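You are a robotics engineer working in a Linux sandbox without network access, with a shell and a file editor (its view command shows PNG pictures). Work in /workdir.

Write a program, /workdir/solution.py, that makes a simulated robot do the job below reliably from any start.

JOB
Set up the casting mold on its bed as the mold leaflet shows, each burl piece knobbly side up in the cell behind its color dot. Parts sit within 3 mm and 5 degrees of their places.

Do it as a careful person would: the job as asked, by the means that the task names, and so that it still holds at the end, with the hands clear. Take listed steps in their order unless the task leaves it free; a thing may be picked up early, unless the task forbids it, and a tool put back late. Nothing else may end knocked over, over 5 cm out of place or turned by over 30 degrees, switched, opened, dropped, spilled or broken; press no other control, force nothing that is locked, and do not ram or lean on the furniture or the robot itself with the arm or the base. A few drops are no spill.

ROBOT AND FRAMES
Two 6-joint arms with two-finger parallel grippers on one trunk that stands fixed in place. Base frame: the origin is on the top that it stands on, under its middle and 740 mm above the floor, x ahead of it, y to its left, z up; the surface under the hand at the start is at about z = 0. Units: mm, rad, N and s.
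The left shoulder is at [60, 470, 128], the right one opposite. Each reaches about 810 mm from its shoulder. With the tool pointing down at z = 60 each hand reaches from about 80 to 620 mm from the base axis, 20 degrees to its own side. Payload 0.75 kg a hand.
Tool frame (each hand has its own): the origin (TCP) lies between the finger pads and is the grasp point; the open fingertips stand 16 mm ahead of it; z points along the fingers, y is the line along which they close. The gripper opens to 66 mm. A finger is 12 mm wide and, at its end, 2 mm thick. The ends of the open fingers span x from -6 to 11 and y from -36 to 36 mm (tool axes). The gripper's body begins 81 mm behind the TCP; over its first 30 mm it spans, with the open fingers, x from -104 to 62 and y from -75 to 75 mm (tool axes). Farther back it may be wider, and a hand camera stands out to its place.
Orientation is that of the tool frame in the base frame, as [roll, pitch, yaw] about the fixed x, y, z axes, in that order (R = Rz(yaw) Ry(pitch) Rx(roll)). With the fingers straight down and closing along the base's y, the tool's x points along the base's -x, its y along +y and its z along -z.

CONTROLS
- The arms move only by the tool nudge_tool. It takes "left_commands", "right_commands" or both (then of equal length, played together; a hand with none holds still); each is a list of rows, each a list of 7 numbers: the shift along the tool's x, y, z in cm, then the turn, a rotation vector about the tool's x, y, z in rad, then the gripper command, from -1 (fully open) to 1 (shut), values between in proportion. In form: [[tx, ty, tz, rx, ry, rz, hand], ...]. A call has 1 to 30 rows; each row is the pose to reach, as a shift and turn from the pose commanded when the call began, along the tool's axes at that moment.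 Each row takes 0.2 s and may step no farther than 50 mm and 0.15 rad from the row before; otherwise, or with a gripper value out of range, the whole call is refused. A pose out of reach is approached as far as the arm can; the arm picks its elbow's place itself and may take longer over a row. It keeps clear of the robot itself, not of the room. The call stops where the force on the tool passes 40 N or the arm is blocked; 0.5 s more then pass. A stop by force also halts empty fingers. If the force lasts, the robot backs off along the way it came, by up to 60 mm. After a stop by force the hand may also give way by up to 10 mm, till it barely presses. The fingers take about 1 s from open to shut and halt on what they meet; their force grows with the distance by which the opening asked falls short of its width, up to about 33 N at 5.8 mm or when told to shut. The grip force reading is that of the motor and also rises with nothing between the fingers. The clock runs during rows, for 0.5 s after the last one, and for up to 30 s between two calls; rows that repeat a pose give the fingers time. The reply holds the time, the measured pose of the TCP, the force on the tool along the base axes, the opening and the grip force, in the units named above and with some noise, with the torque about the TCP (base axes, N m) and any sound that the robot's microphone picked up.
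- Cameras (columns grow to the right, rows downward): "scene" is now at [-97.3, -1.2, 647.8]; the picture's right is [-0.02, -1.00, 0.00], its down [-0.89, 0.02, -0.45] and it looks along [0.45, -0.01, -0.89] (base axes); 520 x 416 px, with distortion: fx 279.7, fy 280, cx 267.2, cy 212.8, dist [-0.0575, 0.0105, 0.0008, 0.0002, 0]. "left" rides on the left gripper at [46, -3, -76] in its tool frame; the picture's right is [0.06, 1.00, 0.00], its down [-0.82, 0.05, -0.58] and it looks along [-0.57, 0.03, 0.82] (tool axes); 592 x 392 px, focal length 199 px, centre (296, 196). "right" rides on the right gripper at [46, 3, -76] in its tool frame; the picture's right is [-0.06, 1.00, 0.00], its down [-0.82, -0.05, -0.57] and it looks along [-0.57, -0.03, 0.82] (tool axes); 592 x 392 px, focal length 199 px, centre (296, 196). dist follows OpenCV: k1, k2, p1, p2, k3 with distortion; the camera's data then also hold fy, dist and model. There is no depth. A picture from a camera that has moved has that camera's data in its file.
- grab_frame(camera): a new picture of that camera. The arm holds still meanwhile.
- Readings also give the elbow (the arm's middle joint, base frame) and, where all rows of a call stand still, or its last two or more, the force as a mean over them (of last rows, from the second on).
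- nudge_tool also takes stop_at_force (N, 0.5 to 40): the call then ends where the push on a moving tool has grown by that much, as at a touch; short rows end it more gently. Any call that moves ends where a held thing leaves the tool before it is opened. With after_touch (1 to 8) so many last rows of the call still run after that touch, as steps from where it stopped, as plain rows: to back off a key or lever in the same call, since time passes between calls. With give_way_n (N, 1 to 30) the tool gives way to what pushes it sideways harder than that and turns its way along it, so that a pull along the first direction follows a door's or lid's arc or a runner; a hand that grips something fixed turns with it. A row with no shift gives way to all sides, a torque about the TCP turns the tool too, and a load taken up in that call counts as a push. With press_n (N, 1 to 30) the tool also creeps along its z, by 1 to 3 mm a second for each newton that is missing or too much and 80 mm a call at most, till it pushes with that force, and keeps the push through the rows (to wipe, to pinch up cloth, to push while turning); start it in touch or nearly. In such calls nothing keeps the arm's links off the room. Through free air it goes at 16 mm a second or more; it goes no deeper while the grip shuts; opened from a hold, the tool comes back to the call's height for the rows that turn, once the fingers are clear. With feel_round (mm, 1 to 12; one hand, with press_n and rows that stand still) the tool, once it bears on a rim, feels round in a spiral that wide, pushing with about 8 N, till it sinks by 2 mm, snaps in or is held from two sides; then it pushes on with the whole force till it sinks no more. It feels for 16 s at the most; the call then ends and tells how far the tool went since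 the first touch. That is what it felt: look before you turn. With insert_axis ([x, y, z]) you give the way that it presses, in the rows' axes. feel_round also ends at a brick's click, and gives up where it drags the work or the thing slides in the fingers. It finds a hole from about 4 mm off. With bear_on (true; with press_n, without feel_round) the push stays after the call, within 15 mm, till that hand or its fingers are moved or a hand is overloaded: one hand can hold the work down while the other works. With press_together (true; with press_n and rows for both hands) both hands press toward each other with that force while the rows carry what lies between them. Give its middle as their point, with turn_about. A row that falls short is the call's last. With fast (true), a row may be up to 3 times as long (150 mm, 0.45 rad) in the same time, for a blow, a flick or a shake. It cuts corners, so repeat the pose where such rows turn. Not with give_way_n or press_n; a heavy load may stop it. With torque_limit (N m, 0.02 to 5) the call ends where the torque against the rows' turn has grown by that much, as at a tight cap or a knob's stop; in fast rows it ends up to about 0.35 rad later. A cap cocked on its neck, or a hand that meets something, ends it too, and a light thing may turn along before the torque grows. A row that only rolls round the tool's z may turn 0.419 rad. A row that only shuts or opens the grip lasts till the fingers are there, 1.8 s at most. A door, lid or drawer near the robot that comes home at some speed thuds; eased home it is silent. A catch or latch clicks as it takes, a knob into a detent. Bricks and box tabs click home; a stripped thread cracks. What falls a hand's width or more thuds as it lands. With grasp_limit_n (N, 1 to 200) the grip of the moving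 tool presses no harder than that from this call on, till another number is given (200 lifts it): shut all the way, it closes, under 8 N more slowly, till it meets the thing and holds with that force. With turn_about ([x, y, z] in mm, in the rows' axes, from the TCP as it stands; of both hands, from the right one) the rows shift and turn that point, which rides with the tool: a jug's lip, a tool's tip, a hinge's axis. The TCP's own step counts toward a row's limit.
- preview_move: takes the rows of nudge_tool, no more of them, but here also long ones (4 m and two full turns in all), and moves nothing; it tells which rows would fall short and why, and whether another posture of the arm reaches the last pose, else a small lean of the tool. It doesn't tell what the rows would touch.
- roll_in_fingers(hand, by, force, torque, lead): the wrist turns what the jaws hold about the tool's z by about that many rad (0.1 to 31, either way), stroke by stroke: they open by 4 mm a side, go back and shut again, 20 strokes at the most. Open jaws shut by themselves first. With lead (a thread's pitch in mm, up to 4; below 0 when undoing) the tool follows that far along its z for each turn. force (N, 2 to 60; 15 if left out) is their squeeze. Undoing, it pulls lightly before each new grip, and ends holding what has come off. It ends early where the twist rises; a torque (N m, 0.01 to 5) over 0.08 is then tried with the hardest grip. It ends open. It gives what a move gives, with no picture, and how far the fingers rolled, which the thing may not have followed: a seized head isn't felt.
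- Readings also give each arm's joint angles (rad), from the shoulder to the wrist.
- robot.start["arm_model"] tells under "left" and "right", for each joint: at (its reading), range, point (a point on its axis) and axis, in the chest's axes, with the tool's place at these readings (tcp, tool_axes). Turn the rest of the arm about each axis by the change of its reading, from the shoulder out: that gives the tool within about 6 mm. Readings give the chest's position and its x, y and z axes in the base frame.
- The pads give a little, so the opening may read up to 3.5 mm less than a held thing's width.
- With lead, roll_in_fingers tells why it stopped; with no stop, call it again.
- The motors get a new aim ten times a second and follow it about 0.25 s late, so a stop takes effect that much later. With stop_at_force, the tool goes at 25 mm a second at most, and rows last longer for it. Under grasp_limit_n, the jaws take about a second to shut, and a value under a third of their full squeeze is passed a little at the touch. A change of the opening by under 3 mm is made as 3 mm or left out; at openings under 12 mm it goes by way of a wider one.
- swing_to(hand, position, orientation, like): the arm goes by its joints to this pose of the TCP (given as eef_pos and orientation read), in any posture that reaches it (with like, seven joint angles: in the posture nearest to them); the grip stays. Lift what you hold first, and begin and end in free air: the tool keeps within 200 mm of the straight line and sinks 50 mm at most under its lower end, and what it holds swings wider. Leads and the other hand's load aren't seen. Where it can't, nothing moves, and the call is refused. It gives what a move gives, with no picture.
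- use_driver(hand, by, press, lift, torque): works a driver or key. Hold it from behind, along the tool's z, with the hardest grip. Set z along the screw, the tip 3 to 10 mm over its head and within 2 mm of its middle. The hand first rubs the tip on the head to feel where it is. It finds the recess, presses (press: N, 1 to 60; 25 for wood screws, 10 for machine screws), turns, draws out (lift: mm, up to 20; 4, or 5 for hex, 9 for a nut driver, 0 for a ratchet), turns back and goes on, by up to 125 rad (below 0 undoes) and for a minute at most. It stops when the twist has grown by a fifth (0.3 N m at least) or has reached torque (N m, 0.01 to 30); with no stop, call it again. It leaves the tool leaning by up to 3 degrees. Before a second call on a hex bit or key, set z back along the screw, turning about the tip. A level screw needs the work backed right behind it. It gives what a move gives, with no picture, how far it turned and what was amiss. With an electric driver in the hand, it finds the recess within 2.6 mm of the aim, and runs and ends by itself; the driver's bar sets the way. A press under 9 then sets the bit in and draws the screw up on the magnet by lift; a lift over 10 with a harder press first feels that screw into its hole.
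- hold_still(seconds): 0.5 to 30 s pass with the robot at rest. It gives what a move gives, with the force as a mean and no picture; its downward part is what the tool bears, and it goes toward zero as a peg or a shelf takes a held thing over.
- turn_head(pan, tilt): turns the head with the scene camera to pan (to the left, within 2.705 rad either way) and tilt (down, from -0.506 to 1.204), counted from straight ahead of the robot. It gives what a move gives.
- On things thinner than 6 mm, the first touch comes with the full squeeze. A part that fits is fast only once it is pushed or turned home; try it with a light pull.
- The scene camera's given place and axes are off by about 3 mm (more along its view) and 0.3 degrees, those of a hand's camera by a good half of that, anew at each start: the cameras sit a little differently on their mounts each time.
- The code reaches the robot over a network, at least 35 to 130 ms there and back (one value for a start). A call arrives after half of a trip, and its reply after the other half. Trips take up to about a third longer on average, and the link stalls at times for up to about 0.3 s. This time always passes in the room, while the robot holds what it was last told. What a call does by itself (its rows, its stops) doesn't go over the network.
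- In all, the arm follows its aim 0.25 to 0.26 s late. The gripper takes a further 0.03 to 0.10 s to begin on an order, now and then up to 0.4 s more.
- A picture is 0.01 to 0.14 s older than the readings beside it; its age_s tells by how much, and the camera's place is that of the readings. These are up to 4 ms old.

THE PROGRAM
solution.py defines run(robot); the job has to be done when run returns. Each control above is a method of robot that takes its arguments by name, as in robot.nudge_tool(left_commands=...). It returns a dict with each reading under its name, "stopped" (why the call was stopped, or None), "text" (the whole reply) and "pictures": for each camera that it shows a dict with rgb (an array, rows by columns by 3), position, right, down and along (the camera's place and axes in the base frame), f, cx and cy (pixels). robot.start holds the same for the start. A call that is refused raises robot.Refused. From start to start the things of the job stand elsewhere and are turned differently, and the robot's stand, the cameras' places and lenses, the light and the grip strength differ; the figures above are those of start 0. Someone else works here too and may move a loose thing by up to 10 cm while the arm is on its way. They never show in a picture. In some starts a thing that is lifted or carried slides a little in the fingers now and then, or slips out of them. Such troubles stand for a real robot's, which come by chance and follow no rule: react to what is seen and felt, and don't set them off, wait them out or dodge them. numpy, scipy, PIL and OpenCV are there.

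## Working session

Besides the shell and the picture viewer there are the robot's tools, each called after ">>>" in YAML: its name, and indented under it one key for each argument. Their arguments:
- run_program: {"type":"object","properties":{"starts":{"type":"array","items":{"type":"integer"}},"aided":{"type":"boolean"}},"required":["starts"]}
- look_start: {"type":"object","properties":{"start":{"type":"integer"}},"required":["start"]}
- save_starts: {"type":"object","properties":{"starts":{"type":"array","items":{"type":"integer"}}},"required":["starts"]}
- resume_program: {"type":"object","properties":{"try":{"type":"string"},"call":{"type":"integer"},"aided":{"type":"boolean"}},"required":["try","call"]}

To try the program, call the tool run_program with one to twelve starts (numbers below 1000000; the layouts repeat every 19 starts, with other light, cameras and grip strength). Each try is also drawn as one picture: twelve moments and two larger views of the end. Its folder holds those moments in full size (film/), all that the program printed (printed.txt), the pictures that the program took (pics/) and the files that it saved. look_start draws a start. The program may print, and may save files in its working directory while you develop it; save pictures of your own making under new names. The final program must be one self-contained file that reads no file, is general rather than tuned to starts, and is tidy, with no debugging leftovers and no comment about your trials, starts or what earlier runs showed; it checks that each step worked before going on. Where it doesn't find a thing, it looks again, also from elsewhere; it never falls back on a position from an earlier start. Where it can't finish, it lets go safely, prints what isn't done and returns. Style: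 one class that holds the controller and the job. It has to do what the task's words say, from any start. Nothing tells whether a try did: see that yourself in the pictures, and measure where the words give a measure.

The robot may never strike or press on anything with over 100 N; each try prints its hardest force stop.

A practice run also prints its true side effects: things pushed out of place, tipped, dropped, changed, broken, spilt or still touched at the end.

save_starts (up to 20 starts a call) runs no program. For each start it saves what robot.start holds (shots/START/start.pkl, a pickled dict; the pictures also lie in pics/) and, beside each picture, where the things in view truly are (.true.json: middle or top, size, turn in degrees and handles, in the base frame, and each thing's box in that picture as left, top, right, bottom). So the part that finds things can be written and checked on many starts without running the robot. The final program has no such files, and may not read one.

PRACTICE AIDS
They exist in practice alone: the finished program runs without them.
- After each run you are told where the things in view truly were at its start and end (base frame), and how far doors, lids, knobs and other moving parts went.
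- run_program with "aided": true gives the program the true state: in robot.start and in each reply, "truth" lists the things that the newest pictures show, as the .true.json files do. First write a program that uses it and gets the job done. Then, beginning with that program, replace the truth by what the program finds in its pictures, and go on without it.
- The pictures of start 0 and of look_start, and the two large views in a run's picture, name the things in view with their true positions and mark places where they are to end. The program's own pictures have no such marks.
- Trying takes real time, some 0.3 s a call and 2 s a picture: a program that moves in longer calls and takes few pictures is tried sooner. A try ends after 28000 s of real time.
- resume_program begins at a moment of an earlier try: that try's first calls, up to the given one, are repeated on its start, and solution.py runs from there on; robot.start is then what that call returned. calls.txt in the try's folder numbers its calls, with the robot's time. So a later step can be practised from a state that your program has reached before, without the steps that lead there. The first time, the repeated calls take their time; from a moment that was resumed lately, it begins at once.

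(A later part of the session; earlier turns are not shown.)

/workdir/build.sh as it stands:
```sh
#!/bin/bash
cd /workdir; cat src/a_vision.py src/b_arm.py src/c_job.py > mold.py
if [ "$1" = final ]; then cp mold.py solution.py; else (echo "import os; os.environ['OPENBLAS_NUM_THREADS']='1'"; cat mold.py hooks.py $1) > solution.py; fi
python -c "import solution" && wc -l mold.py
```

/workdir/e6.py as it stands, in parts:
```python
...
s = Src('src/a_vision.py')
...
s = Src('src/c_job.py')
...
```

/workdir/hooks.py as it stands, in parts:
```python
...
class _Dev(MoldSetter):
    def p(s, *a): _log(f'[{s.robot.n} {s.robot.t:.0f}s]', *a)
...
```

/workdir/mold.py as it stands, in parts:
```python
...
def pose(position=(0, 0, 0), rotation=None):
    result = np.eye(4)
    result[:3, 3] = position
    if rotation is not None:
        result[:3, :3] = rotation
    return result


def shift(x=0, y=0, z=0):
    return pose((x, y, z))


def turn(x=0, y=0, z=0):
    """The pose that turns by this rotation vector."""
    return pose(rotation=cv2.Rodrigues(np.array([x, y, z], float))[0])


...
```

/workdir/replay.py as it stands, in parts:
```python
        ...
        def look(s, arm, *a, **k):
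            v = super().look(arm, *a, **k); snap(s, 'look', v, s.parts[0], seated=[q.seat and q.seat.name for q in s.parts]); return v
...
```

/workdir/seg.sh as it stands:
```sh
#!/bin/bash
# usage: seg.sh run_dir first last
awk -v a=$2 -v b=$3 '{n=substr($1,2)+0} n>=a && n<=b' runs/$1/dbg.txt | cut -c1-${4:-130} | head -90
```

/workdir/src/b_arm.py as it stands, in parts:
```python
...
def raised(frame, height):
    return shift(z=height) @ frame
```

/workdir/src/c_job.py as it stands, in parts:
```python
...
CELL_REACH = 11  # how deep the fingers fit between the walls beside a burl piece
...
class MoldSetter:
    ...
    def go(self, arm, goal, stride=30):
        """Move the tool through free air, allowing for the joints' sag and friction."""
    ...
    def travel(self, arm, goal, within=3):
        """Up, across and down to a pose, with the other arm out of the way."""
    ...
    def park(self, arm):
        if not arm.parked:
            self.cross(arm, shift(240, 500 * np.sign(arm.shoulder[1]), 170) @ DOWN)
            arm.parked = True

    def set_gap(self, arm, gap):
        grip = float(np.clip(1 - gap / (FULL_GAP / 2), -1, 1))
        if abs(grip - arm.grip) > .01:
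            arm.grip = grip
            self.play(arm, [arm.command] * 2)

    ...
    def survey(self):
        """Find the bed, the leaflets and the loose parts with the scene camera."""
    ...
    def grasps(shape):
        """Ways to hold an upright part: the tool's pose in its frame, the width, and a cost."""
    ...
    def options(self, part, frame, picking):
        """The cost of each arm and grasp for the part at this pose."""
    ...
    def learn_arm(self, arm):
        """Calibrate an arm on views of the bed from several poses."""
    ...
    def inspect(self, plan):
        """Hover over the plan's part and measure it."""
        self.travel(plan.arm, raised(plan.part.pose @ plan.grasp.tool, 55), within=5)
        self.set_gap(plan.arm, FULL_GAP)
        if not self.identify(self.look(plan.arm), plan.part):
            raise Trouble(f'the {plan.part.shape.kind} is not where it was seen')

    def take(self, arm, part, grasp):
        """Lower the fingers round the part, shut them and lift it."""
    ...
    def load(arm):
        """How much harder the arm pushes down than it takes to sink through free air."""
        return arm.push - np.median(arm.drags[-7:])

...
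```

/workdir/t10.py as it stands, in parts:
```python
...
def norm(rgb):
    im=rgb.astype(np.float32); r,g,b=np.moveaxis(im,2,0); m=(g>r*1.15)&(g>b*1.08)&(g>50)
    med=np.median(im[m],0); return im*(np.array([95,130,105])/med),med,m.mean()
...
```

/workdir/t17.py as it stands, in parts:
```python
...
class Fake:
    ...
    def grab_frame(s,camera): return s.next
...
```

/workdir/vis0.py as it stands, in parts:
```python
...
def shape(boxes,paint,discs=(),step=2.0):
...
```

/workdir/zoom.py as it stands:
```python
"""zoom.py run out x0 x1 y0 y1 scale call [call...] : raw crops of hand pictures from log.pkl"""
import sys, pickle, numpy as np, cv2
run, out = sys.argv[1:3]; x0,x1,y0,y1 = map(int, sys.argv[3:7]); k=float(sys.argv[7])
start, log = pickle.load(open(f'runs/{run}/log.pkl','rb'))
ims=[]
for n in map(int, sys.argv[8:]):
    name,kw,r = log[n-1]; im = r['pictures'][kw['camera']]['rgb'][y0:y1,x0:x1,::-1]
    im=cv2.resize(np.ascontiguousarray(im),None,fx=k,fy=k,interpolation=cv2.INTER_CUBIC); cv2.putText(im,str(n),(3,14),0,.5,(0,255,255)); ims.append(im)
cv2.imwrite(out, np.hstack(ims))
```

```bash
cd /workdir && for s in 0 12 14 15 16; do awk '/plan burl/{p=$(NF-3)} /creep/{c=$0; sub(/.*->/,"",c)} /held burl|SLID burl/{h=$0; sub(/.*change/,"",h)} /WALLS/{w=$0; sub(/.*WALLS/,"",w); print "'$s'", $1, "lean",p, c, "|", w, "|", h}' runs/020_start$s/dbg.txt | cut -c1-190; done
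```

```text
0 [694 lean 0  0.1 0.0 8.5 0.0 -0.3 0.1 load -0.8 |  [-0.6   0.12] [-1.23  1.11] |  [-0.1  0.1  0. ] truth-est [3.2 3.1 1.4] tilt 4 (0)
0 [765 lean 10  -0.2 0.0 4.6 -0.1 0.3 -0.1 load 0.8 |  [-2.8   4.34] [-2.9   3.04] |  [-0.1 -0.6 -0.1] truth-est [2.3 1.6 5. ] tilt 0 (0)
0 [823 lean 0  0.0 -0.8 9.5 -0.1 -0.1 -0.1 load -0.2 |  [-2.22  3.04] [-0.18  1.66] |  [ 0.2 -0.1  0.3] truth-est [2.  2.5 1. ] tilt 0 (0)
12 [585 lean 0  -0.1 -0.0 9.2 -0.0 -0.3 -0.0 load 0.2 |  [-4.54  5.82] [-2.    3.85] |  [-0.1  0.  -0. ] truth-est [ 0.3 -0.   1.7] tilt 0 (0)
12 [641 lean 0  -0.7 -0.7 8.6 -0.1 0.2 0.1 load -0.8 |  [-3.82  5.13] [-1.72  4.9 ] |  [ 0.1 -0.2  0.1] truth-est [ 1.6 -0.5  0.4] tilt 0 (0)
12 [699 lean 0  -0.1 0.5 9.1 -0.1 -0.3 0.1 load -0.3 |  [-3.9   5.98] [-1.26  3.69] |  [ 0.1 -0.1  0.3] truth-est [ 0.6 -0.6  1.6] tilt 0 (0)
14 [608 lean 0  0.4 0.4 7.4 0.4 -0.4 -0.1 load 0.3 |  [-0.87  2.1 ] [-1.45  1.76] |  [0.1 0.1 0.1] truth-est [1.5 1.4 1.8] tilt 2 (0)
14 [685 lean 0  0.0 -0.2 7.7 0.3 -0.0 0.0 load 0.0 |  [-1.95  2.93] [0.14 0.93] |  [0.2 0.3 0.4] truth-est [1.6 1.3 2.7] tilt 1 (0)
14 [743 lean 0  0.4 0.1 8.6 -0.3 -0.0 0.1 load 0.7 |  [-1.39  1.64] [-0.09  1.05] |  [0.2 0.  0.5] truth-est [1.4 1.6 1.7] tilt 1 (1)
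15 [601 lean 10  -0.6 -0.7 0.1 0.2 0.1 0.0 load 3.9 |  [-0.05  1.13] [ 0.22 -1.96] |  [-0.3 -0.  -0.1] truth-est [-1.4  3.1  0.5] tilt 0 (0)
15 [662 lean 0  0.6 0.5 7.5 -0.2 -0.3 -0.0 load 0.9 |  [-0.34  1.13] [-0.33  0.94] |  [0.2 0.5 0.4] truth-est [-1.5  2.5  2.5] tilt 0 (0)
15 [732 lean 10  -0.2 0.1 8.6 -0.2 -0.2 -0.2 load -0.3 |  [-4.43  5.47] [-1.4   2.19] |  [-0.  -0.2 -0. ] truth-est [-1.6  1.4  1.6] tilt 4 (0)
15 [791 lean 10  0.1 1.4 7.8 -0.0 -0.2 -0.2 load -2.4 |  [-3.16  3.78] [-4.83  5.56] |  [0.3 0.  0.2] truth-est [-1.4  2.4  1.7] tilt 0 (0)
16 [661 lean 0  1.5 0.0 1.5 -0.3 -0.1 0.0 load 3.6 |  [-1.14  1.22] [-1.06 -0.88] |  [-0.1  0.1 -0. ] truth-est [-0.5 -2.5  0.1] tilt 1 (0)
16 [723 lean 0  -0.1 -0.3 7.7 -0.4 -0.4 0.2 load 0.8 |  [-2.96  3.83] [-4.49  4.38] |  [ 0.1 -0.   0.1] truth-est [ 0.  -4.   1.6] tilt 5 (0)
16 [798 lean 10  -0.4 -0.4 7.9 -0.4 0.1 0.1 load 0.0 |  [-2.3   3.84] [-5.83  5.88] |  [-0.1  0.   0. ] truth-est [-0.7 -3.2  0.3] tilt 1 (0)
16 [862 lean 10  -0.3 1.0 7.9 0.6 -0.3 0.0 load -2.0 |  [ 0.41 -0.31] [-4.87  5.37] |  [0.1 0.3 0.1] truth-est [-1.3 -4.4  1.2] tilt 1 (0)
```

```bash
cd /workdir && for s in 12 14 16; do n=$(grep WALLS runs/020_start$s/dbg.txt | sed -n 2p | sed 's/\[\([0-9]*\) .*/\1/'); python zoom.py 020_start$s tmp/z$s.png 60 540 20 260 1.3 $n; python - <<E
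import pickle
st,log=pickle.load(open('runs/020_start$s/log.pkl','rb'))
for k in ($n-2,$n-1): r=log[k-1][2]; print(k, r['right_finger_gap'], r['left_finger_gap'], r['right_eef_pos'], r['right_wrist_force'])
print([ (t['centre'],t['tilt']) for t in log[$n-1][2]['truth'] if 'wall' in t['name']])
E
done; python -c "
import cv2,numpy as np
cv2.imwrite('tmp/z.png',np.hstack([cv2.imread(f'tmp/z{s}.png') for s in (12,14,16)]))"
```

```text
639 57.0 66.0 [311.0, -50.7, 55.7] [-3.2, -4.3, 1.5]
640 59.8 66.0 [311.1, -50.6, 55.8] [-2.1, -3.2, -0.2]
[([352.0, -49.0, 31.0], 4), ([267.0, -49.0, 31.0], 5)]
683 57.0 66.0 [259.9, -46.7, 59.3] [0.3, 1.7, 2.6]
684 59.8 66.0 [259.7, -47.0, 59.0] [0.5, 0.6, 2.7]
[([301.0, -50.0, 31.0], 1), ([218.0, -50.0, 31.0], 2)]
721 65.9 56.9 [235.8, -501.8, 172.0] [-0.7, 0.0, 0.6]
722 65.9 60.1 [235.8, -501.8, 172.0] [-0.2, 1.0, -1.0]
[([267.0, 50.0, 31.0], 5), ([353.0, 50.0, 32.0], 6)]
```

View /workdir/tmp/z.png

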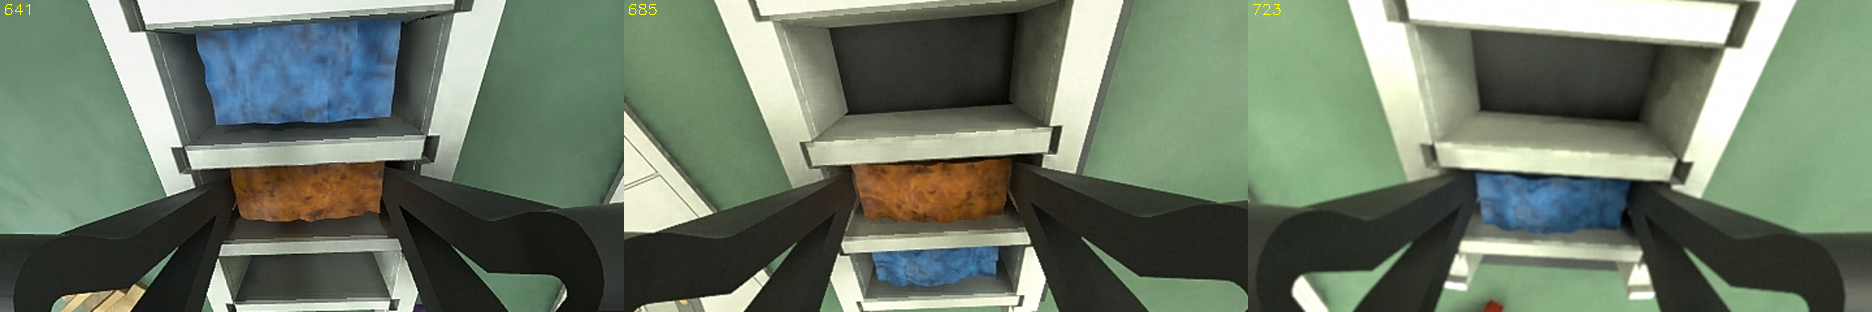

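```bash
cd /workdir && for s in 0 13 14 15 16; do echo == $s; grep -E -A0 "SLID|SEATED.*wall" runs/020_start$s/dbg.txt | grep -v SEATED | cut -c1-140 | head -9; done; ./seg.sh 020_start14 620 640 150 | grep -v creep; grep -E "ident burl" runs/0{18,20}*/dbg.txt | sed 's/.*ident burl//' | awk '{print $1,$2}' | tr -d "[]'" | awk '{split($2,a,"/"); printf "%.2f ", a[1]/(a[2]+.01)}' | tr ' ' '\n' | sort -n | head -20 | tr '\n' ' '
```

```text
== 0
--
--
[215 358s]   SLID divider ['165/250', '185/250'] change [0.9 3.  3.3] truth-est [ 1.8  3.2 -0.8] tilt 11 (10)
--
[487 794s]   SLID divider ['144/223', '178/245'] change [1.8 2.1 3.8] truth-est [ 1.8  2.5 -2.5] tilt 4 (4)
--
[617 1004s]   SLID burl ['56/106', '94/110'] change [1.  8.3 2.4] truth-est [1.6 3.  1.3] tilt 3 (2)
--
[662 1069s]   SLID burl ['63/110', '72/110'] change [2.2 0.4 5.3] truth-est [3.3 3.5 1.6] tilt 2 (5)
== 13
--
--
[790 1218s]   SLID divider ['102/200', '163/200'] change [1.2 0.2 2.8] truth-est [ 4.2 -1.5  0.2] tilt 9 (10)
--
[958 1481s]   SLID burl ['48/110', '84/114'] change [-3.3 -2.9 -8.5] truth-est [ 4.9  1.4 -0.8] tilt 1 (9)
--
[973 1504s]   SLID burl ['59/138', '91/110'] change [3.3 1.8 8.3] truth-est [ 4.1 -0.9  0.5] tilt 9 (9)
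--
[1233 1900s]   SLID yoke ['63/148', '125/136'] change [ -4.6  -5.9 -11.3] truth-est [ 4.6 -0.8 -0.3] tilt 17 (15)
== 14
[60 89s]   SLID wall ['121/167', '151/168'] change [1.5 3.8 1. ] truth-est [1.5 2.5 0. ] tilt 10 (10)
--
--
--
[572 957s]   SLID burl ['62/110', '79/110'] change [1.9 1.9 3.9] truth-est [1.4 1.1 1.8] tilt 2 (4)
--
[869 1414s]   SLID yoke ['92/148', '125/148'] change [-0.4  2.8  3.3] truth-est [1.7 2.1 1.2] tilt 11 (10)
== 15
--
--
[695 1141s]   SLID burl ['64/110', '73/110'] change [0.6 0.6 3.4] truth-est [-1.1  1.4  2.7] tilt 1 (4)
== 16
--
--
[693 1132s]   SLID burl ['56/110', '68/110'] change [1.1 0.9 3.8] truth-est [-0.  -4.7  1.1] tilt 0 (4)
[621 1029s]   cal right True 545/592 [ 0.53 -0.49 -0.67  0.08  0.05 -0.08]
[621 1029s] SEATED blue burl piece True 0.90 [-0.21  0.55  0.02  0.   -0.    0.81]
[621 1029s] plan burl [ 306. -352.] right orange burl piece cost 20 lean 0 w 58.0 0.0s
[624 1033s]   cal right True 415/507 [-0.25  0.34  0.38  0.07 -0.06 -0.06]
[624 1033s]   ident burl True ['71/82'] [ 0.45  3.01 -0.11  0.01  0.04 -0.34] z -0.1 up [ 0.04 -0.01 57.3 ]
[624 1033s] plan burl [ 306. -349.] right orange burl piece cost 20 lean 0 w 58.0 0.0s
[626 1035s]   cal right True 373/477 [-0.37 -0.39  0.44 -0.02 -0.09 -0.01]
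[626 1035s]   ident burl False ['0/82'] [0. 0. 0. 0. 0. 0.] z -0.1 up [ 0.04 -0.01 57.3 ]
[626 1035s] RECOVER Trouble('the burl is not as it was seen')
[630 1044s] survey [258.4  -52.56] [('burl', ([367, -349, 16], 1)), ('burl', ([302, -197, 15], 1)), ('yoke', ([262, 237, 20], 1)), ('yoke', ([57, 201,
[630 1044s] plan burl [ 367. -349.] right orange burl piece cost 22 lean 0 w 58.0 0.1s
[633 1051s]   cal right True 610/765 [ 0.02  0.6  -0.25 -0.11  0.15 -0.03]
[633 1051s]   ident burl True ['99/110'] [ 1.03  2.68 -0.11 -0.04 -0.02 -0.78] z -0.1 up [-0.02  0.04 57.3 ]
[633 1051s] plan burl [ 368. -346.] right orange burl piece cost 23 lean 0 w 58.0 0.0s
[635 1053s]   cal right True 532/714 [-0.26  0.36 -0.15  0.01  0.12  0.05]
[635 1053s]   ident burl True ['73/82'] [-0.12 -0.   -0.06 -0.01  0.03 -0.6 ] z -0.2 up [ 0.02  0.05 57.3 ]
[636 1054s]    descend (0,) {'stride': 4}
0.00 0.72 0.73 0.77 0.78 0.78 0.79 0.80 0.80 0.80 0.80 0.80 0.82 0.83 0.83 0.84 0.84 0.85 0.85 0.86 
```

```bash
cd /workdir
grep -h -o '"tilt": [0-9]*' shots/*/pics/*scene*.true.json | sort | uniq -c; cat > x_fall.py <<'E'

def _exp(s):
    s.survey()
    for arm in s.arms[::-1]: s.learn_arm(arm)
    rng = np.random.default_rng(int(abs(s.arms[0].errors[0]) * 1e6)); data = []
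    for part in s.parts:
        try:
            costs = s.options(part, part.pose, True); h, k = np.unravel_index(costs.argmin(), costs.shape)
            arm, g = s.arms[h], list(s.grasps(part.shape))[k]
            s.inspect(Record(arm=arm, part=part, grasp=g)); before = part.pose.copy()
            s.take(arm, part, g)
            roll = rng.normal() * .1
            s.go(arm, shift(*rng.normal(size=2) * 4, -rng.uniform(0, 30)) @ arm.tool @ turn(x=roll))
            arm.held = None; s.set_gap(arm, 66); s.robot.hold_still(seconds=1)
        except Trouble as t:
            s.p('T', t)
            for a in s.arms: a.held = None; s.set_gap(a, 66)
            continue
        part.pose = None
        r = s.robot.grab_frame(camera=arm.name)
        ts = [t for t in r['truth'] if part.shape.kind in t['name'] and 'holder' not in t['name'] and 'centre' in t]
        if not ts: continue
        t = min(ts, key=lambda t: np.linalg.norm(np.array(t['centre'][:2]) - before[:2, 3]))
        views = []
        for dy in (0, 35):
            tool = pose((*t['centre'][:2], 0)) @ shift(*-before[:2, 3]) @ raised(before @ g.tool, 55) @ shift(y=dy)
            try: s.travel(arm, tool, within=8)
            except Trouble: pass
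            v = s.look(arm); views.append((s.robot.n, v.camera.copy(), v.clear > .5, arm.tool.copy()))
        s.park(arm); s.robot.grab_frame(camera='scene')
        data.append(dict(index=[i for i, p in enumerate(s.parts) if p is part][0], before=before, truth=t, views=views, scene=s.robot.n, bed=s.bed.pose, poses=[None if p.pose is None else p.pose.copy() for p in s.parts]))
        print(part.shape.kind, 'roll %.0f' % np.degrees(roll), 'moved', np.round(t['centre'][:2] - before[:2, 3]).astype(int), 'z', t['centre'][2], 'tilt', t['tilt'])
    _pk.dump(data, open('falls.pkl', 'wb'))
_Dev.run = _exp
E
./build.sh x_fall.py
```

```text
    259 "tilt": 0
1303 mold.py
```

>>> run_program:
  starts: [8,10,16]
  aided: true

```text
start 8: the program ran to its end; ended at 537 s after 390 calls; force stops 0; side effects: none; picture: runs/021_start8/film.png
truly, at the start (base frame, mm): slotted side wall middle [184.0, 54.0, 23.0], turned 77.0 degrees; red clamp yoke middle [491.0, 306.0, 20.0], turned 163.0 degrees; slotted side wall middle [201.0, 290.0, 23.0], turned -88.0 degrees; red clamp yoke middle [378.0, 263.0, 20.0], turned 92.0 degrees; white mold divider middle [191.0, -227.0, 25.0], turned -101.0 degrees; white mold divider middle [183.0, -270.0, 25.0], turned -101.0 degrees; white mold divider middle [174.0, -313.0, 25.0], turned -101.0 degrees; white mold divider middle [166.0, -356.0, 25.0], turned -101.0 degrees; blue burl piece middle [297.0, -304.0, 17.0], turned -53.0 degrees; orange burl piece middle [319.0, -374.0, 17.0], turned -71.0 degrees; purple burl piece middle [388.0, -226.0, 17.0], turned -71.0 degrees; divider holder middle [178.0, -291.0, 8.0], turned -101.0 degrees; mold leaflet middle [571.0, -50.0, 133.0], turned -89.0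 degrees
truly, at the end (base frame, mm): slotted side wall middle [130.0, 67.0, 6.0], turned 76.0 degrees; red clamp yoke middle [463.0, 310.0, 7.0], turned -14.0 degrees; slotted side wall middle [167.0, 283.0, 6.0], turned -83.0 degrees; red clamp yoke middle [383.0, 168.0, 7.0], turned -52.0 degrees; white mold divider middle [190.0, -195.0, 7.0], turned 79.0 degrees; white mold divider middle [262.0, -253.0, 4.0], turned 63.0 degrees; white mold divider middle [180.0, -300.0, 18.0], turned 79.0 degrees; white mold divider middle [166.0, -342.0, 18.0], turned 79.0 degrees; blue burl piece middle [295.0, -291.0, 13.0], turned 10.0 degrees; orange burl piece middle [304.0, -345.0, 13.0], turned -121.0 degrees; purple burl piece middle [303.0, -224.0, 18.0], turned 87.0 degrees; small steel washer middle [245.0, 505.0, 21.0], turned -90.0 degrees; small steel washer middle [245.0, 565.0, 21.0], turned -90.0 degrees; short green vane middle [303.0, 530.0, 20.0], turned 0.0 degrees; red exhaust valve middle [303.0, 485.0, 17.0], turned -90.0 degrees; white oil strainer middle [303.0, 440.0, 21.0], turned -90.0 degrees
wall roll -7 moved [-54  16] z 6.0 tilt 90
wall roll -1 moved [-34  -5] z 6.0 tilt 90
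divider roll -3 moved [ 1 -6] z 35.0 tilt 0
divider roll 1 moved [-3 33] z 11.0 tilt 114
divider roll -7 moved [ -8 -48] z 35.0 tilt 0
divider roll 2 moved [ 0 17] z 18.0 tilt 120
burl roll -5 moved [-3 -1] z 13.0 tilt 90
burl roll -11 moved [-15  32] z 13.0 tilt 90
burl roll 1 moved [-86   5] z 18.0 tilt 82
yoke roll 6 moved [  4 -93] z 7.0 tilt 90
yoke roll -6 moved [-29   4] z 7.0 tilt 90
cpu 10 calls 390

start 10: the program ran to its end; ended at 485 s after 344 calls; force stops 0; side effects: none; picture: runs/021_start10/film.png
truly, at the start (base frame, mm): slotted side wall middle [138.0, 87.0, 23.0], turned -74.0 degrees; red clamp yoke middle [327.0, 167.0, 20.0], turned 52.0 degrees; slotted side wall middle [220.0, 199.0, 23.0], turned 101.0 degrees; red clamp yoke middle [192.0, -91.0, 20.0], turned -41.0 degrees; white mold divider middle [258.0, -237.0, 25.0], turned -127.0 degrees; white mold divider middle [231.0, -272.0, 25.0], turned -127.0 degrees; white mold divider middle [205.0, -307.0, 25.0], turned -127.0 degrees; white mold divider middle [178.0, -342.0, 25.0], turned -127.0 degrees; blue burl piece middle [346.0, -251.0, 17.0], turned -73.0 degrees; orange burl piece middle [526.0, -284.0, 17.0], turned 115.0 degrees; purple burl piece middle [420.0, -183.0, 17.0], turned -136.0 degrees; flat middle plate middle [414.0, 475.0, 15.0], turned -90.0 degrees; plate rest middle [410.0, 475.0, 6.0], turned -90.0 degrees; white oil strainer middle [303.0, 440.0, 21.0], turned -90.0 degrees; red exhaust valve middle [303.0, 485.0, 17.0], turned -90.0 degrees; short green vane middle [303.0, 530.0, 20.0], turned 0.0 degrees
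truly, at the end (base frame, mm): 
wall roll 3 moved [6 2] z 23.0 tilt 0
wall roll -4 moved [-59 -34] z 6.0 tilt 90
divider roll -0 moved [ 2 -9] z 35.0 tilt 0
divider roll 3 moved [3 9] z 35.0 tilt 0
divider roll 8 moved [-26 -44] z 35.0 tilt 0
divider roll -2 moved [ 2 -8] z 25.0 tilt 0
burl roll 6 moved [-8  5] z 29.0 tilt 90
cpu 10 calls 344

start 16: the program ran to its end; ended at 511 s after 375 calls; force stops 1, the hardest at 42 N; side effects: none; picture: runs/021_start16/film.png
truly, at the start (base frame, mm): slotted side wall middle [294.0, 270.0, 23.0], turned -109.0 degrees; red clamp yoke middle [515.0, 323.0, 20.0], turned -50.0 degrees; slotted side wall middle [133.0, 171.0, 23.0], turned -93.0 degrees; red clamp yoke middle [389.0, 263.0, 20.0], turned 137.0 degrees; white mold divider middle [260.0, -137.0, 25.0], turned -109.0 degrees; white mold divider middle [246.0, -178.0, 25.0], turned -109.0 degrees; white mold divider middle [231.0, -220.0, 25.0], turned -109.0 degrees; white mold divider middle [217.0, -261.0, 25.0], turned -109.0 degrees; blue burl piece middle [350.0, -190.0, 17.0], turned -83.0 degrees; orange burl piece middle [350.0, -281.0, 17.0], turned -63.0 degrees; purple burl piece middle [347.0, -109.0, 17.0], turned -95.0 degrees; divider holder middle [238.0, -199.0, 8.0], turned -109.0 degrees; mold leaflet middle [580.0, 24.0, 133.0], turned -93.0 degrees
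truly, at the end (base frame, mm): slotted side wall middle [253.0, 288.0, 6.0], turned -120.0 degrees; red clamp yoke middle [516.0, 324.0, 20.0], turned -57.0 degrees; slotted side wall middle [91.0, 170.0, 6.0], turned -100.0 degrees; red clamp yoke middle [380.0, 310.0, 7.0], turned -12.0 degrees; white mold divider middle [257.0, -165.0, 21.0], turned -109.0 degrees; white mold divider middle [249.0, -182.0, 25.0], turned -109.0 degrees; white mold divider middle [244.0, -209.0, 18.0], turned -109.0 degrees; white mold divider middle [227.0, -248.0, 19.0], turned -115.0 degrees; blue burl piece middle [329.0, -144.0, 13.0], turned 11.0 degrees; orange burl piece middle [365.0, -270.0, 17.0], turned -60.0 degrees; purple burl piece middle [346.0, -97.0, 29.0], turned -123.0 degrees; white oil strainer middle [303.0, 540.0, 21.0], turned -90.0 degrees; red exhaust valve middle [303.0, 585.0, 17.0], turned -90.0 degrees; short green vane middle [303.0, 630.0, 20.0], turned 0.0 degrees; pump parts board middle [275.0, 645.0, 12.0], turned -90.0 degrees; short green vane middle [303.0, 670.0, 20.0], turned 0.0 degrees
wall roll 5 moved [-41  -4] z 6.0 tilt 90
wall roll 0 moved [-40  14] z 6.0 tilt 90
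divider roll 5 moved [-12 -30] z 21.0 tilt 45
divider roll -3 moved [ 4 12] z 19.0 tilt 90
divider roll 2 moved [ 5 11] z 18.0 tilt 60
burl roll -7 moved [-22  43] z 13.0 tilt 90
burl roll 2 moved [14  7] z 17.0 tilt 0
burl roll 1 moved [0 6] z 29.0 tilt 90
yoke roll 5 moved [-9 44] z 7.0 tilt 90
yoke roll -1 moved [ 0 -3] z 20.0 tilt 0
cpu 9 calls 375
```

```bash
cd /workdir && grep -E " T |TEXT" runs/021_start{10,16}/dbg.txt | cut -c1-200 | head; cat > t26.py <<'E'
import pickle, numpy as np, cv2, sys
ims=[]
for run in sys.argv[2:]:
    st,log=pickle.load(open(f'runs/{run}/log.pkl','rb'))
    for d in pickle.load(open(f'runs/{run}/falls.pkl','rb')):
        if sys.argv[1] not in d['truth']['name']: continue
        n=d['views'][0][0]; im=next(iter(log[n-1][2]['pictures'].values()))['rgb'][20:270,130:460,::-1].copy()
        cv2.putText(im,f"{run[4:]} {n} z{d['truth']['centre'][2]:.0f} t{d['truth']['tilt']}",(3,14),0,.5,(0,255,255)); ims.append(im)
while len(ims)%4: ims.append(ims[0]*0)
cv2.imwrite('tmp/z.png',np.vstack([np.hstack(ims[k:k+4]) for k in range(0,len(ims),4)]))
E
python t26.py divider 021_start{8,10,16}
```

```text
runs/021_start10/dbg.txt:[93] TEXT time: 137.1 | left_eef_pos: [129.2, 84.1, 130.0] | left_orientation: [3.049, -0.01, -1.232] | left_wrist_force: [1.0, -6.6, 0.6] | left_moment: [0.2, -0.03, 0.0] | l
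runs/021_start10/dbg.txt:[101] TEXT time: 145.4 | left_eef_pos: [46.3, 52.3, 107.2] | left_orientation: [3.076, 0.017, -1.234] | left_wrist_force: [-0.4, 7.9, -0.3] | left_moment: [-0.04, 0.02, -0.04]
runs/021_start10/dbg.txt:[140] TEXT time: 201.1 | left_eef_pos: [305.3, 471.4, 188.1] | left_orientation: [-2.978, 0.11, -3.074] | left_wrist_force: [-1.3, -0.6, 0.0] | left_moment: [0.02, -0.02, -0.0
runs/021_start10/dbg.txt:[204] TEXT time: 290.7 | left_eef_pos: [305.5, 471.6, 187.9] | left_orientation: [-2.976, 0.108, -3.072] | left_wrist_force: [-0.1, 0.2, 0.4] | left_moment: [-0.03, -0.01, -0.
runs/021_start10/dbg.txt:[344 485s] T the left arm does not get to its goal
runs/021_start16/dbg.txt:[193] TEXT time: 270.6 | left_eef_pos: [241.9, 494.9, 170.7] | left_orientation: [-3.091, 0.023, 3.07] | left_wrist_force: [-0.3, 0.1, -0.2] | left_mean force: [0.23, -0.06, 0
runs/021_start16/dbg.txt:[193 271s] T the right arm stopped: stopped in row 1 (right hand): the force on the tool passed its limit at 42 N (the readings are from after the stop); the commanded pose is
```

View /workdir/tmp/z.png

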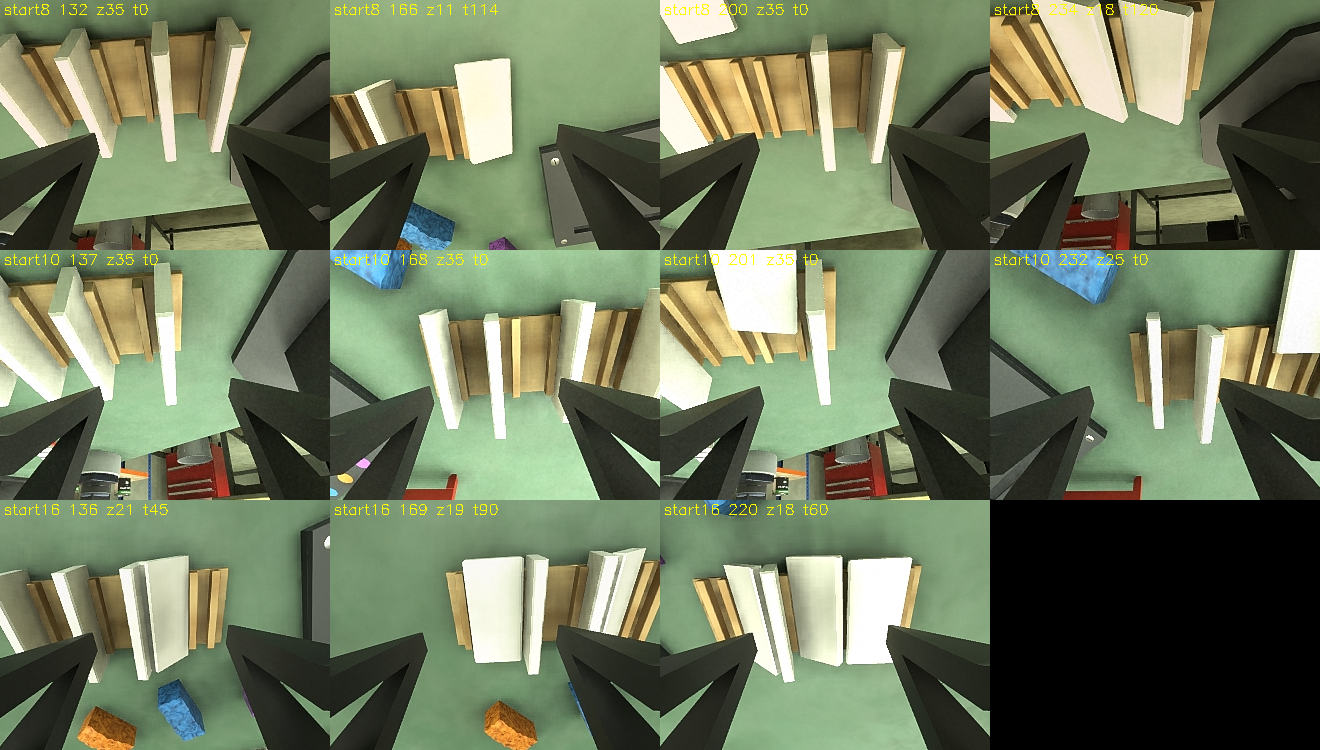

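```bash
cd /workdir && python - <<'E'
import pickle,numpy as np
st,log=pickle.load(open('runs/021_start10/log.pkl','rb'))
for n in list(range(92,110))+[139,140]:
    name,kw,r=log[n-1]
    if 'left_commands' in kw: print(n,len(kw['left_commands']),r['left_eef_pos'],r['left_joint angles'],r['left_wrist_force'], [l[:200] for l in r['text'].split('\n') if 'reach' in l or 'sound' in l or 'stop' in l])
st,log=pickle.load(open('runs/021_start16/log.pkl','rb'))
for n in range(186,195):
    name,kw,r=log[n-1]
    if 'right_commands' in kw: print(n,len(kw['right_commands']),r['right_eef_pos'],r['right_wrist_force'],r['right_finger_gap'], [l[:200] for l in r['text'].split('\n') if 'reach' in l or 'sound' in l or 'stop' in l])
print(st['arm_model']['left']['range'])
E
```

```text
92 7 [129.1, 85.7, 129.5] [1.354, 0.14, 0.0, 1.728, 0.08, 1.26, -3.051] [0.3, -1.2, -6.8] []
93 1 [129.2, 84.1, 130.0] [1.347, 0.14, 0.0, 1.73, 0.096, 1.253, -3.056] [1.0, -6.6, 0.6] ['left hand out of reach, approached as far as the arm can: row 1 (row 1: joint 6 at its end (1 is at the shoulder); short by 18.0 mm and 0.052 rad)']
94 2 [129.6, 84.2, 128.8] [1.346, 0.14, 0.0, 1.733, 0.098, 1.246, -3.06] [1.5, -7.0, 0.8] []
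97 4 [76.8, 54.9, 110.2] [1.497, 0.232, 0.0, 1.667, 0.073, 1.222, -2.754] [-0.3, 7.1, -1.0] []
98 2 [74.2, 53.2, 92.7] [1.504, 0.264, 0.0, 1.682, 0.072, 1.185, -2.89] [-1.0, -0.8, 2.7] []
100 2 [72.1, 52.7, 107.3] [1.51, 0.251, 0.0, 1.651, 0.072, 1.236, -2.89] [-0.7, -0.5, -4.6] []
101 4 [46.3, 52.3, 107.2] [1.571, 0.253, 0.0, 1.648, 0.072, 1.236, -2.827] [-0.4, 7.9, -0.3] ["left hand out of reach, approached as far as the arm can: row 2 (row 2: the arm would meet the robot's body; short by 23.0 mm and 0.0 rad)"]
102 1 [59.1, 41.9, 110.5] [1.541, 0.276, 0.0, 1.602, 0.072, 1.248, -2.829] [-1.0, 8.1, -1.8] []
103 2 [63.7, 43.8, 94.3] [1.531, 0.284, 0.0, 1.648, 0.072, 1.19, -2.836] [0.1, -1.0, 3.7] []
104 2 [63.9, 44.5, 91.2] [1.531, 0.288, 0.0, 1.651, 0.072, 1.189, -2.838] [0.0, -1.0, 2.3] []
105 2 [62.7, 45.5, 90.5] [1.532, 0.29, 0.0, 1.649, 0.072, 1.194, -2.833] [0.2, 6.7, -2.2] []
106 2 [62.5, 41.5, 94.9] [1.534, 0.286, 0.0, 1.642, 0.072, 1.187, -2.836] [0.9, -6.5, -2.3] []
107 2 [63.5, 45.9, 92.0] [1.531, 0.288, 0.0, 1.651, 0.072, 1.196, -2.833] [0.1, -1.1, 2.6] []
109 2 [86.1, 42.8, 108.8] [1.478, 0.284, 0.0, 1.597, 0.072, 1.257, -2.848] [0.6, -1.3, -3.9] []
186 5 [241.8, -175.8, 63.9] [0.5, 0.6, 3.2] 32.0 []
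187 5 [241.9, -176.4, 59.3] [0.3, 0.9, 4.8] 32.0 []
188 5 [242.2, -176.3, 54.7] [0.6, 1.5, 3.7] 32.0 []
189 5 [241.5, -177.0, 51.2] [0.4, 0.3, 3.5] 32.0 []
190 5 [241.7, -176.5, 48.4] [0.4, 2.0, 4.0] 32.0 []
191 5 [242.0, -175.6, 45.2] [2.0, 1.3, 4.7] 32.0 []
192 5 [242.6, -174.9, 41.9] [1.1, 3.8, 5.1] 32.4 []
193 2 [245.5, -171.1, 49.2] [0.1, 2.7, 4.6] 19.8 ['stops so far: 1, the hardest at 42 N', 'stopped in row 1 (right hand): the force on the tool passed its limit at 42 N (the readings are from after the stop); the commanded pose is now the measured one']
194 2 [245.4, -171.0, 51.1] [-1.9, -0.8, -1.1] 65.5 ['stops so far: 1, the hardest at 42 N']
[[-3.05433, 3.05433], [-1.81514, 1.22173], [0.0, 0.0], [0.03491, 3.10669], [-3.05433, 3.05433], [-1.8326, 2.19911], [-3.05433, 3.05433]]
```

```bash
cd /workdir && python - <<'E'
import pickle,numpy as np
st,log=pickle.load(open('runs/021_start10/log.pkl','rb'))
for n in list(range(110,116))+list(range(255,275))+[343,344]:
    name,kw,r=log[n-1]
    if 'left_commands' in kw: print(n,len(kw['left_commands']),r['left_eef_pos'],r['left_joint angles'],r['left_wrist_force'], [l[:200] for l in r['text'].split('\n') if 'reach' in l or 'sound' in l or 'stop' in l])
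E
tail -12 runs/021_start10/dbg.txt | cut -c1-200
```

```text
110 30 [229.8, 320.1, 163.4] [0.623, -0.487, 0.0, 2.26, 0.119, 1.274, -0.859] [3.9, -4.0, 2.0] []
111 16 [303.3, 470.8, 186.0] [-0.143, -0.442, 0.0, 2.155, 0.176, 1.34, -0.12] [-4.1, -0.5, -1.9] []
343 4 [346.4, 161.6, 131.2] [0.787, 0.168, 0.0, 1.691, 0.08, 1.162, 0.173] [5.7, -5.4, 0.4] []
344 4 [345.2, 164.7, 127.7] [0.789, 0.166, 0.0, 1.702, 0.072, 1.161, 0.175] [5.6, -6.5, 0.7] []
[320 447s]   cal right True 403/445 [ 0.12 -0.08  0.06  0.04  0.07 -0.  ]
[320 447s]   ident yoke True ['120/141'] [ 0.48  0.61 -0.03 -0.    0.   -0.02] z 0.1 up [ 0.02  0.04 57.3 ]
[322 450s]    descend (0,) {'stride': 4}
[323 451s]     creep 0.5 0.9 -4.0 0.0 0.0 0.0 -> -0.2 1.0 22.4 0.1 -0.3 0.1 load -2.3
[324 453s]     creep 0.0 -0.7 -4.0 0.0 0.0 0.0 -> 0.7 1.7 19.5 0.1 -0.5 -0.0 load -2.0
[325 455s]     creep -0.5 -1.2 -4.0 0.0 0.0 0.0 -> 0.7 2.4 17.7 0.4 -0.5 0.1 load 0.7
[326 456s]     creep -0.5 -1.7 -4.0 0.0 0.4 0.0 -> -0.3 0.1 13.7 0.4 -0.5 0.1 load -0.2
[327 458s]     creep 0.2 0.0 -4.0 0.0 0.3 0.0 -> -1.1 0.8 9.4 0.5 0.1 0.3 load -0.5
[328 460s]     creep 0.8 -0.6 -4.0 -0.3 0.0 -0.2 -> -0.1 -0.7 6.0 0.2 0.2 0.2 load -0.3
[329 461s]     creep 0.0 0.5 -4.0 0.0 0.0 0.0 -> -0.0 -0.1 2.2 0.1 0.3 0.1 load 0.3
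[330 463s]     creep 0.0 0.0 -2.2 0.0 0.0 0.0 -> -0.2 -0.5 -0.0 0.1 0.3 0.2 load 0.0
[344 485s] T the left arm does not get to its goal
```

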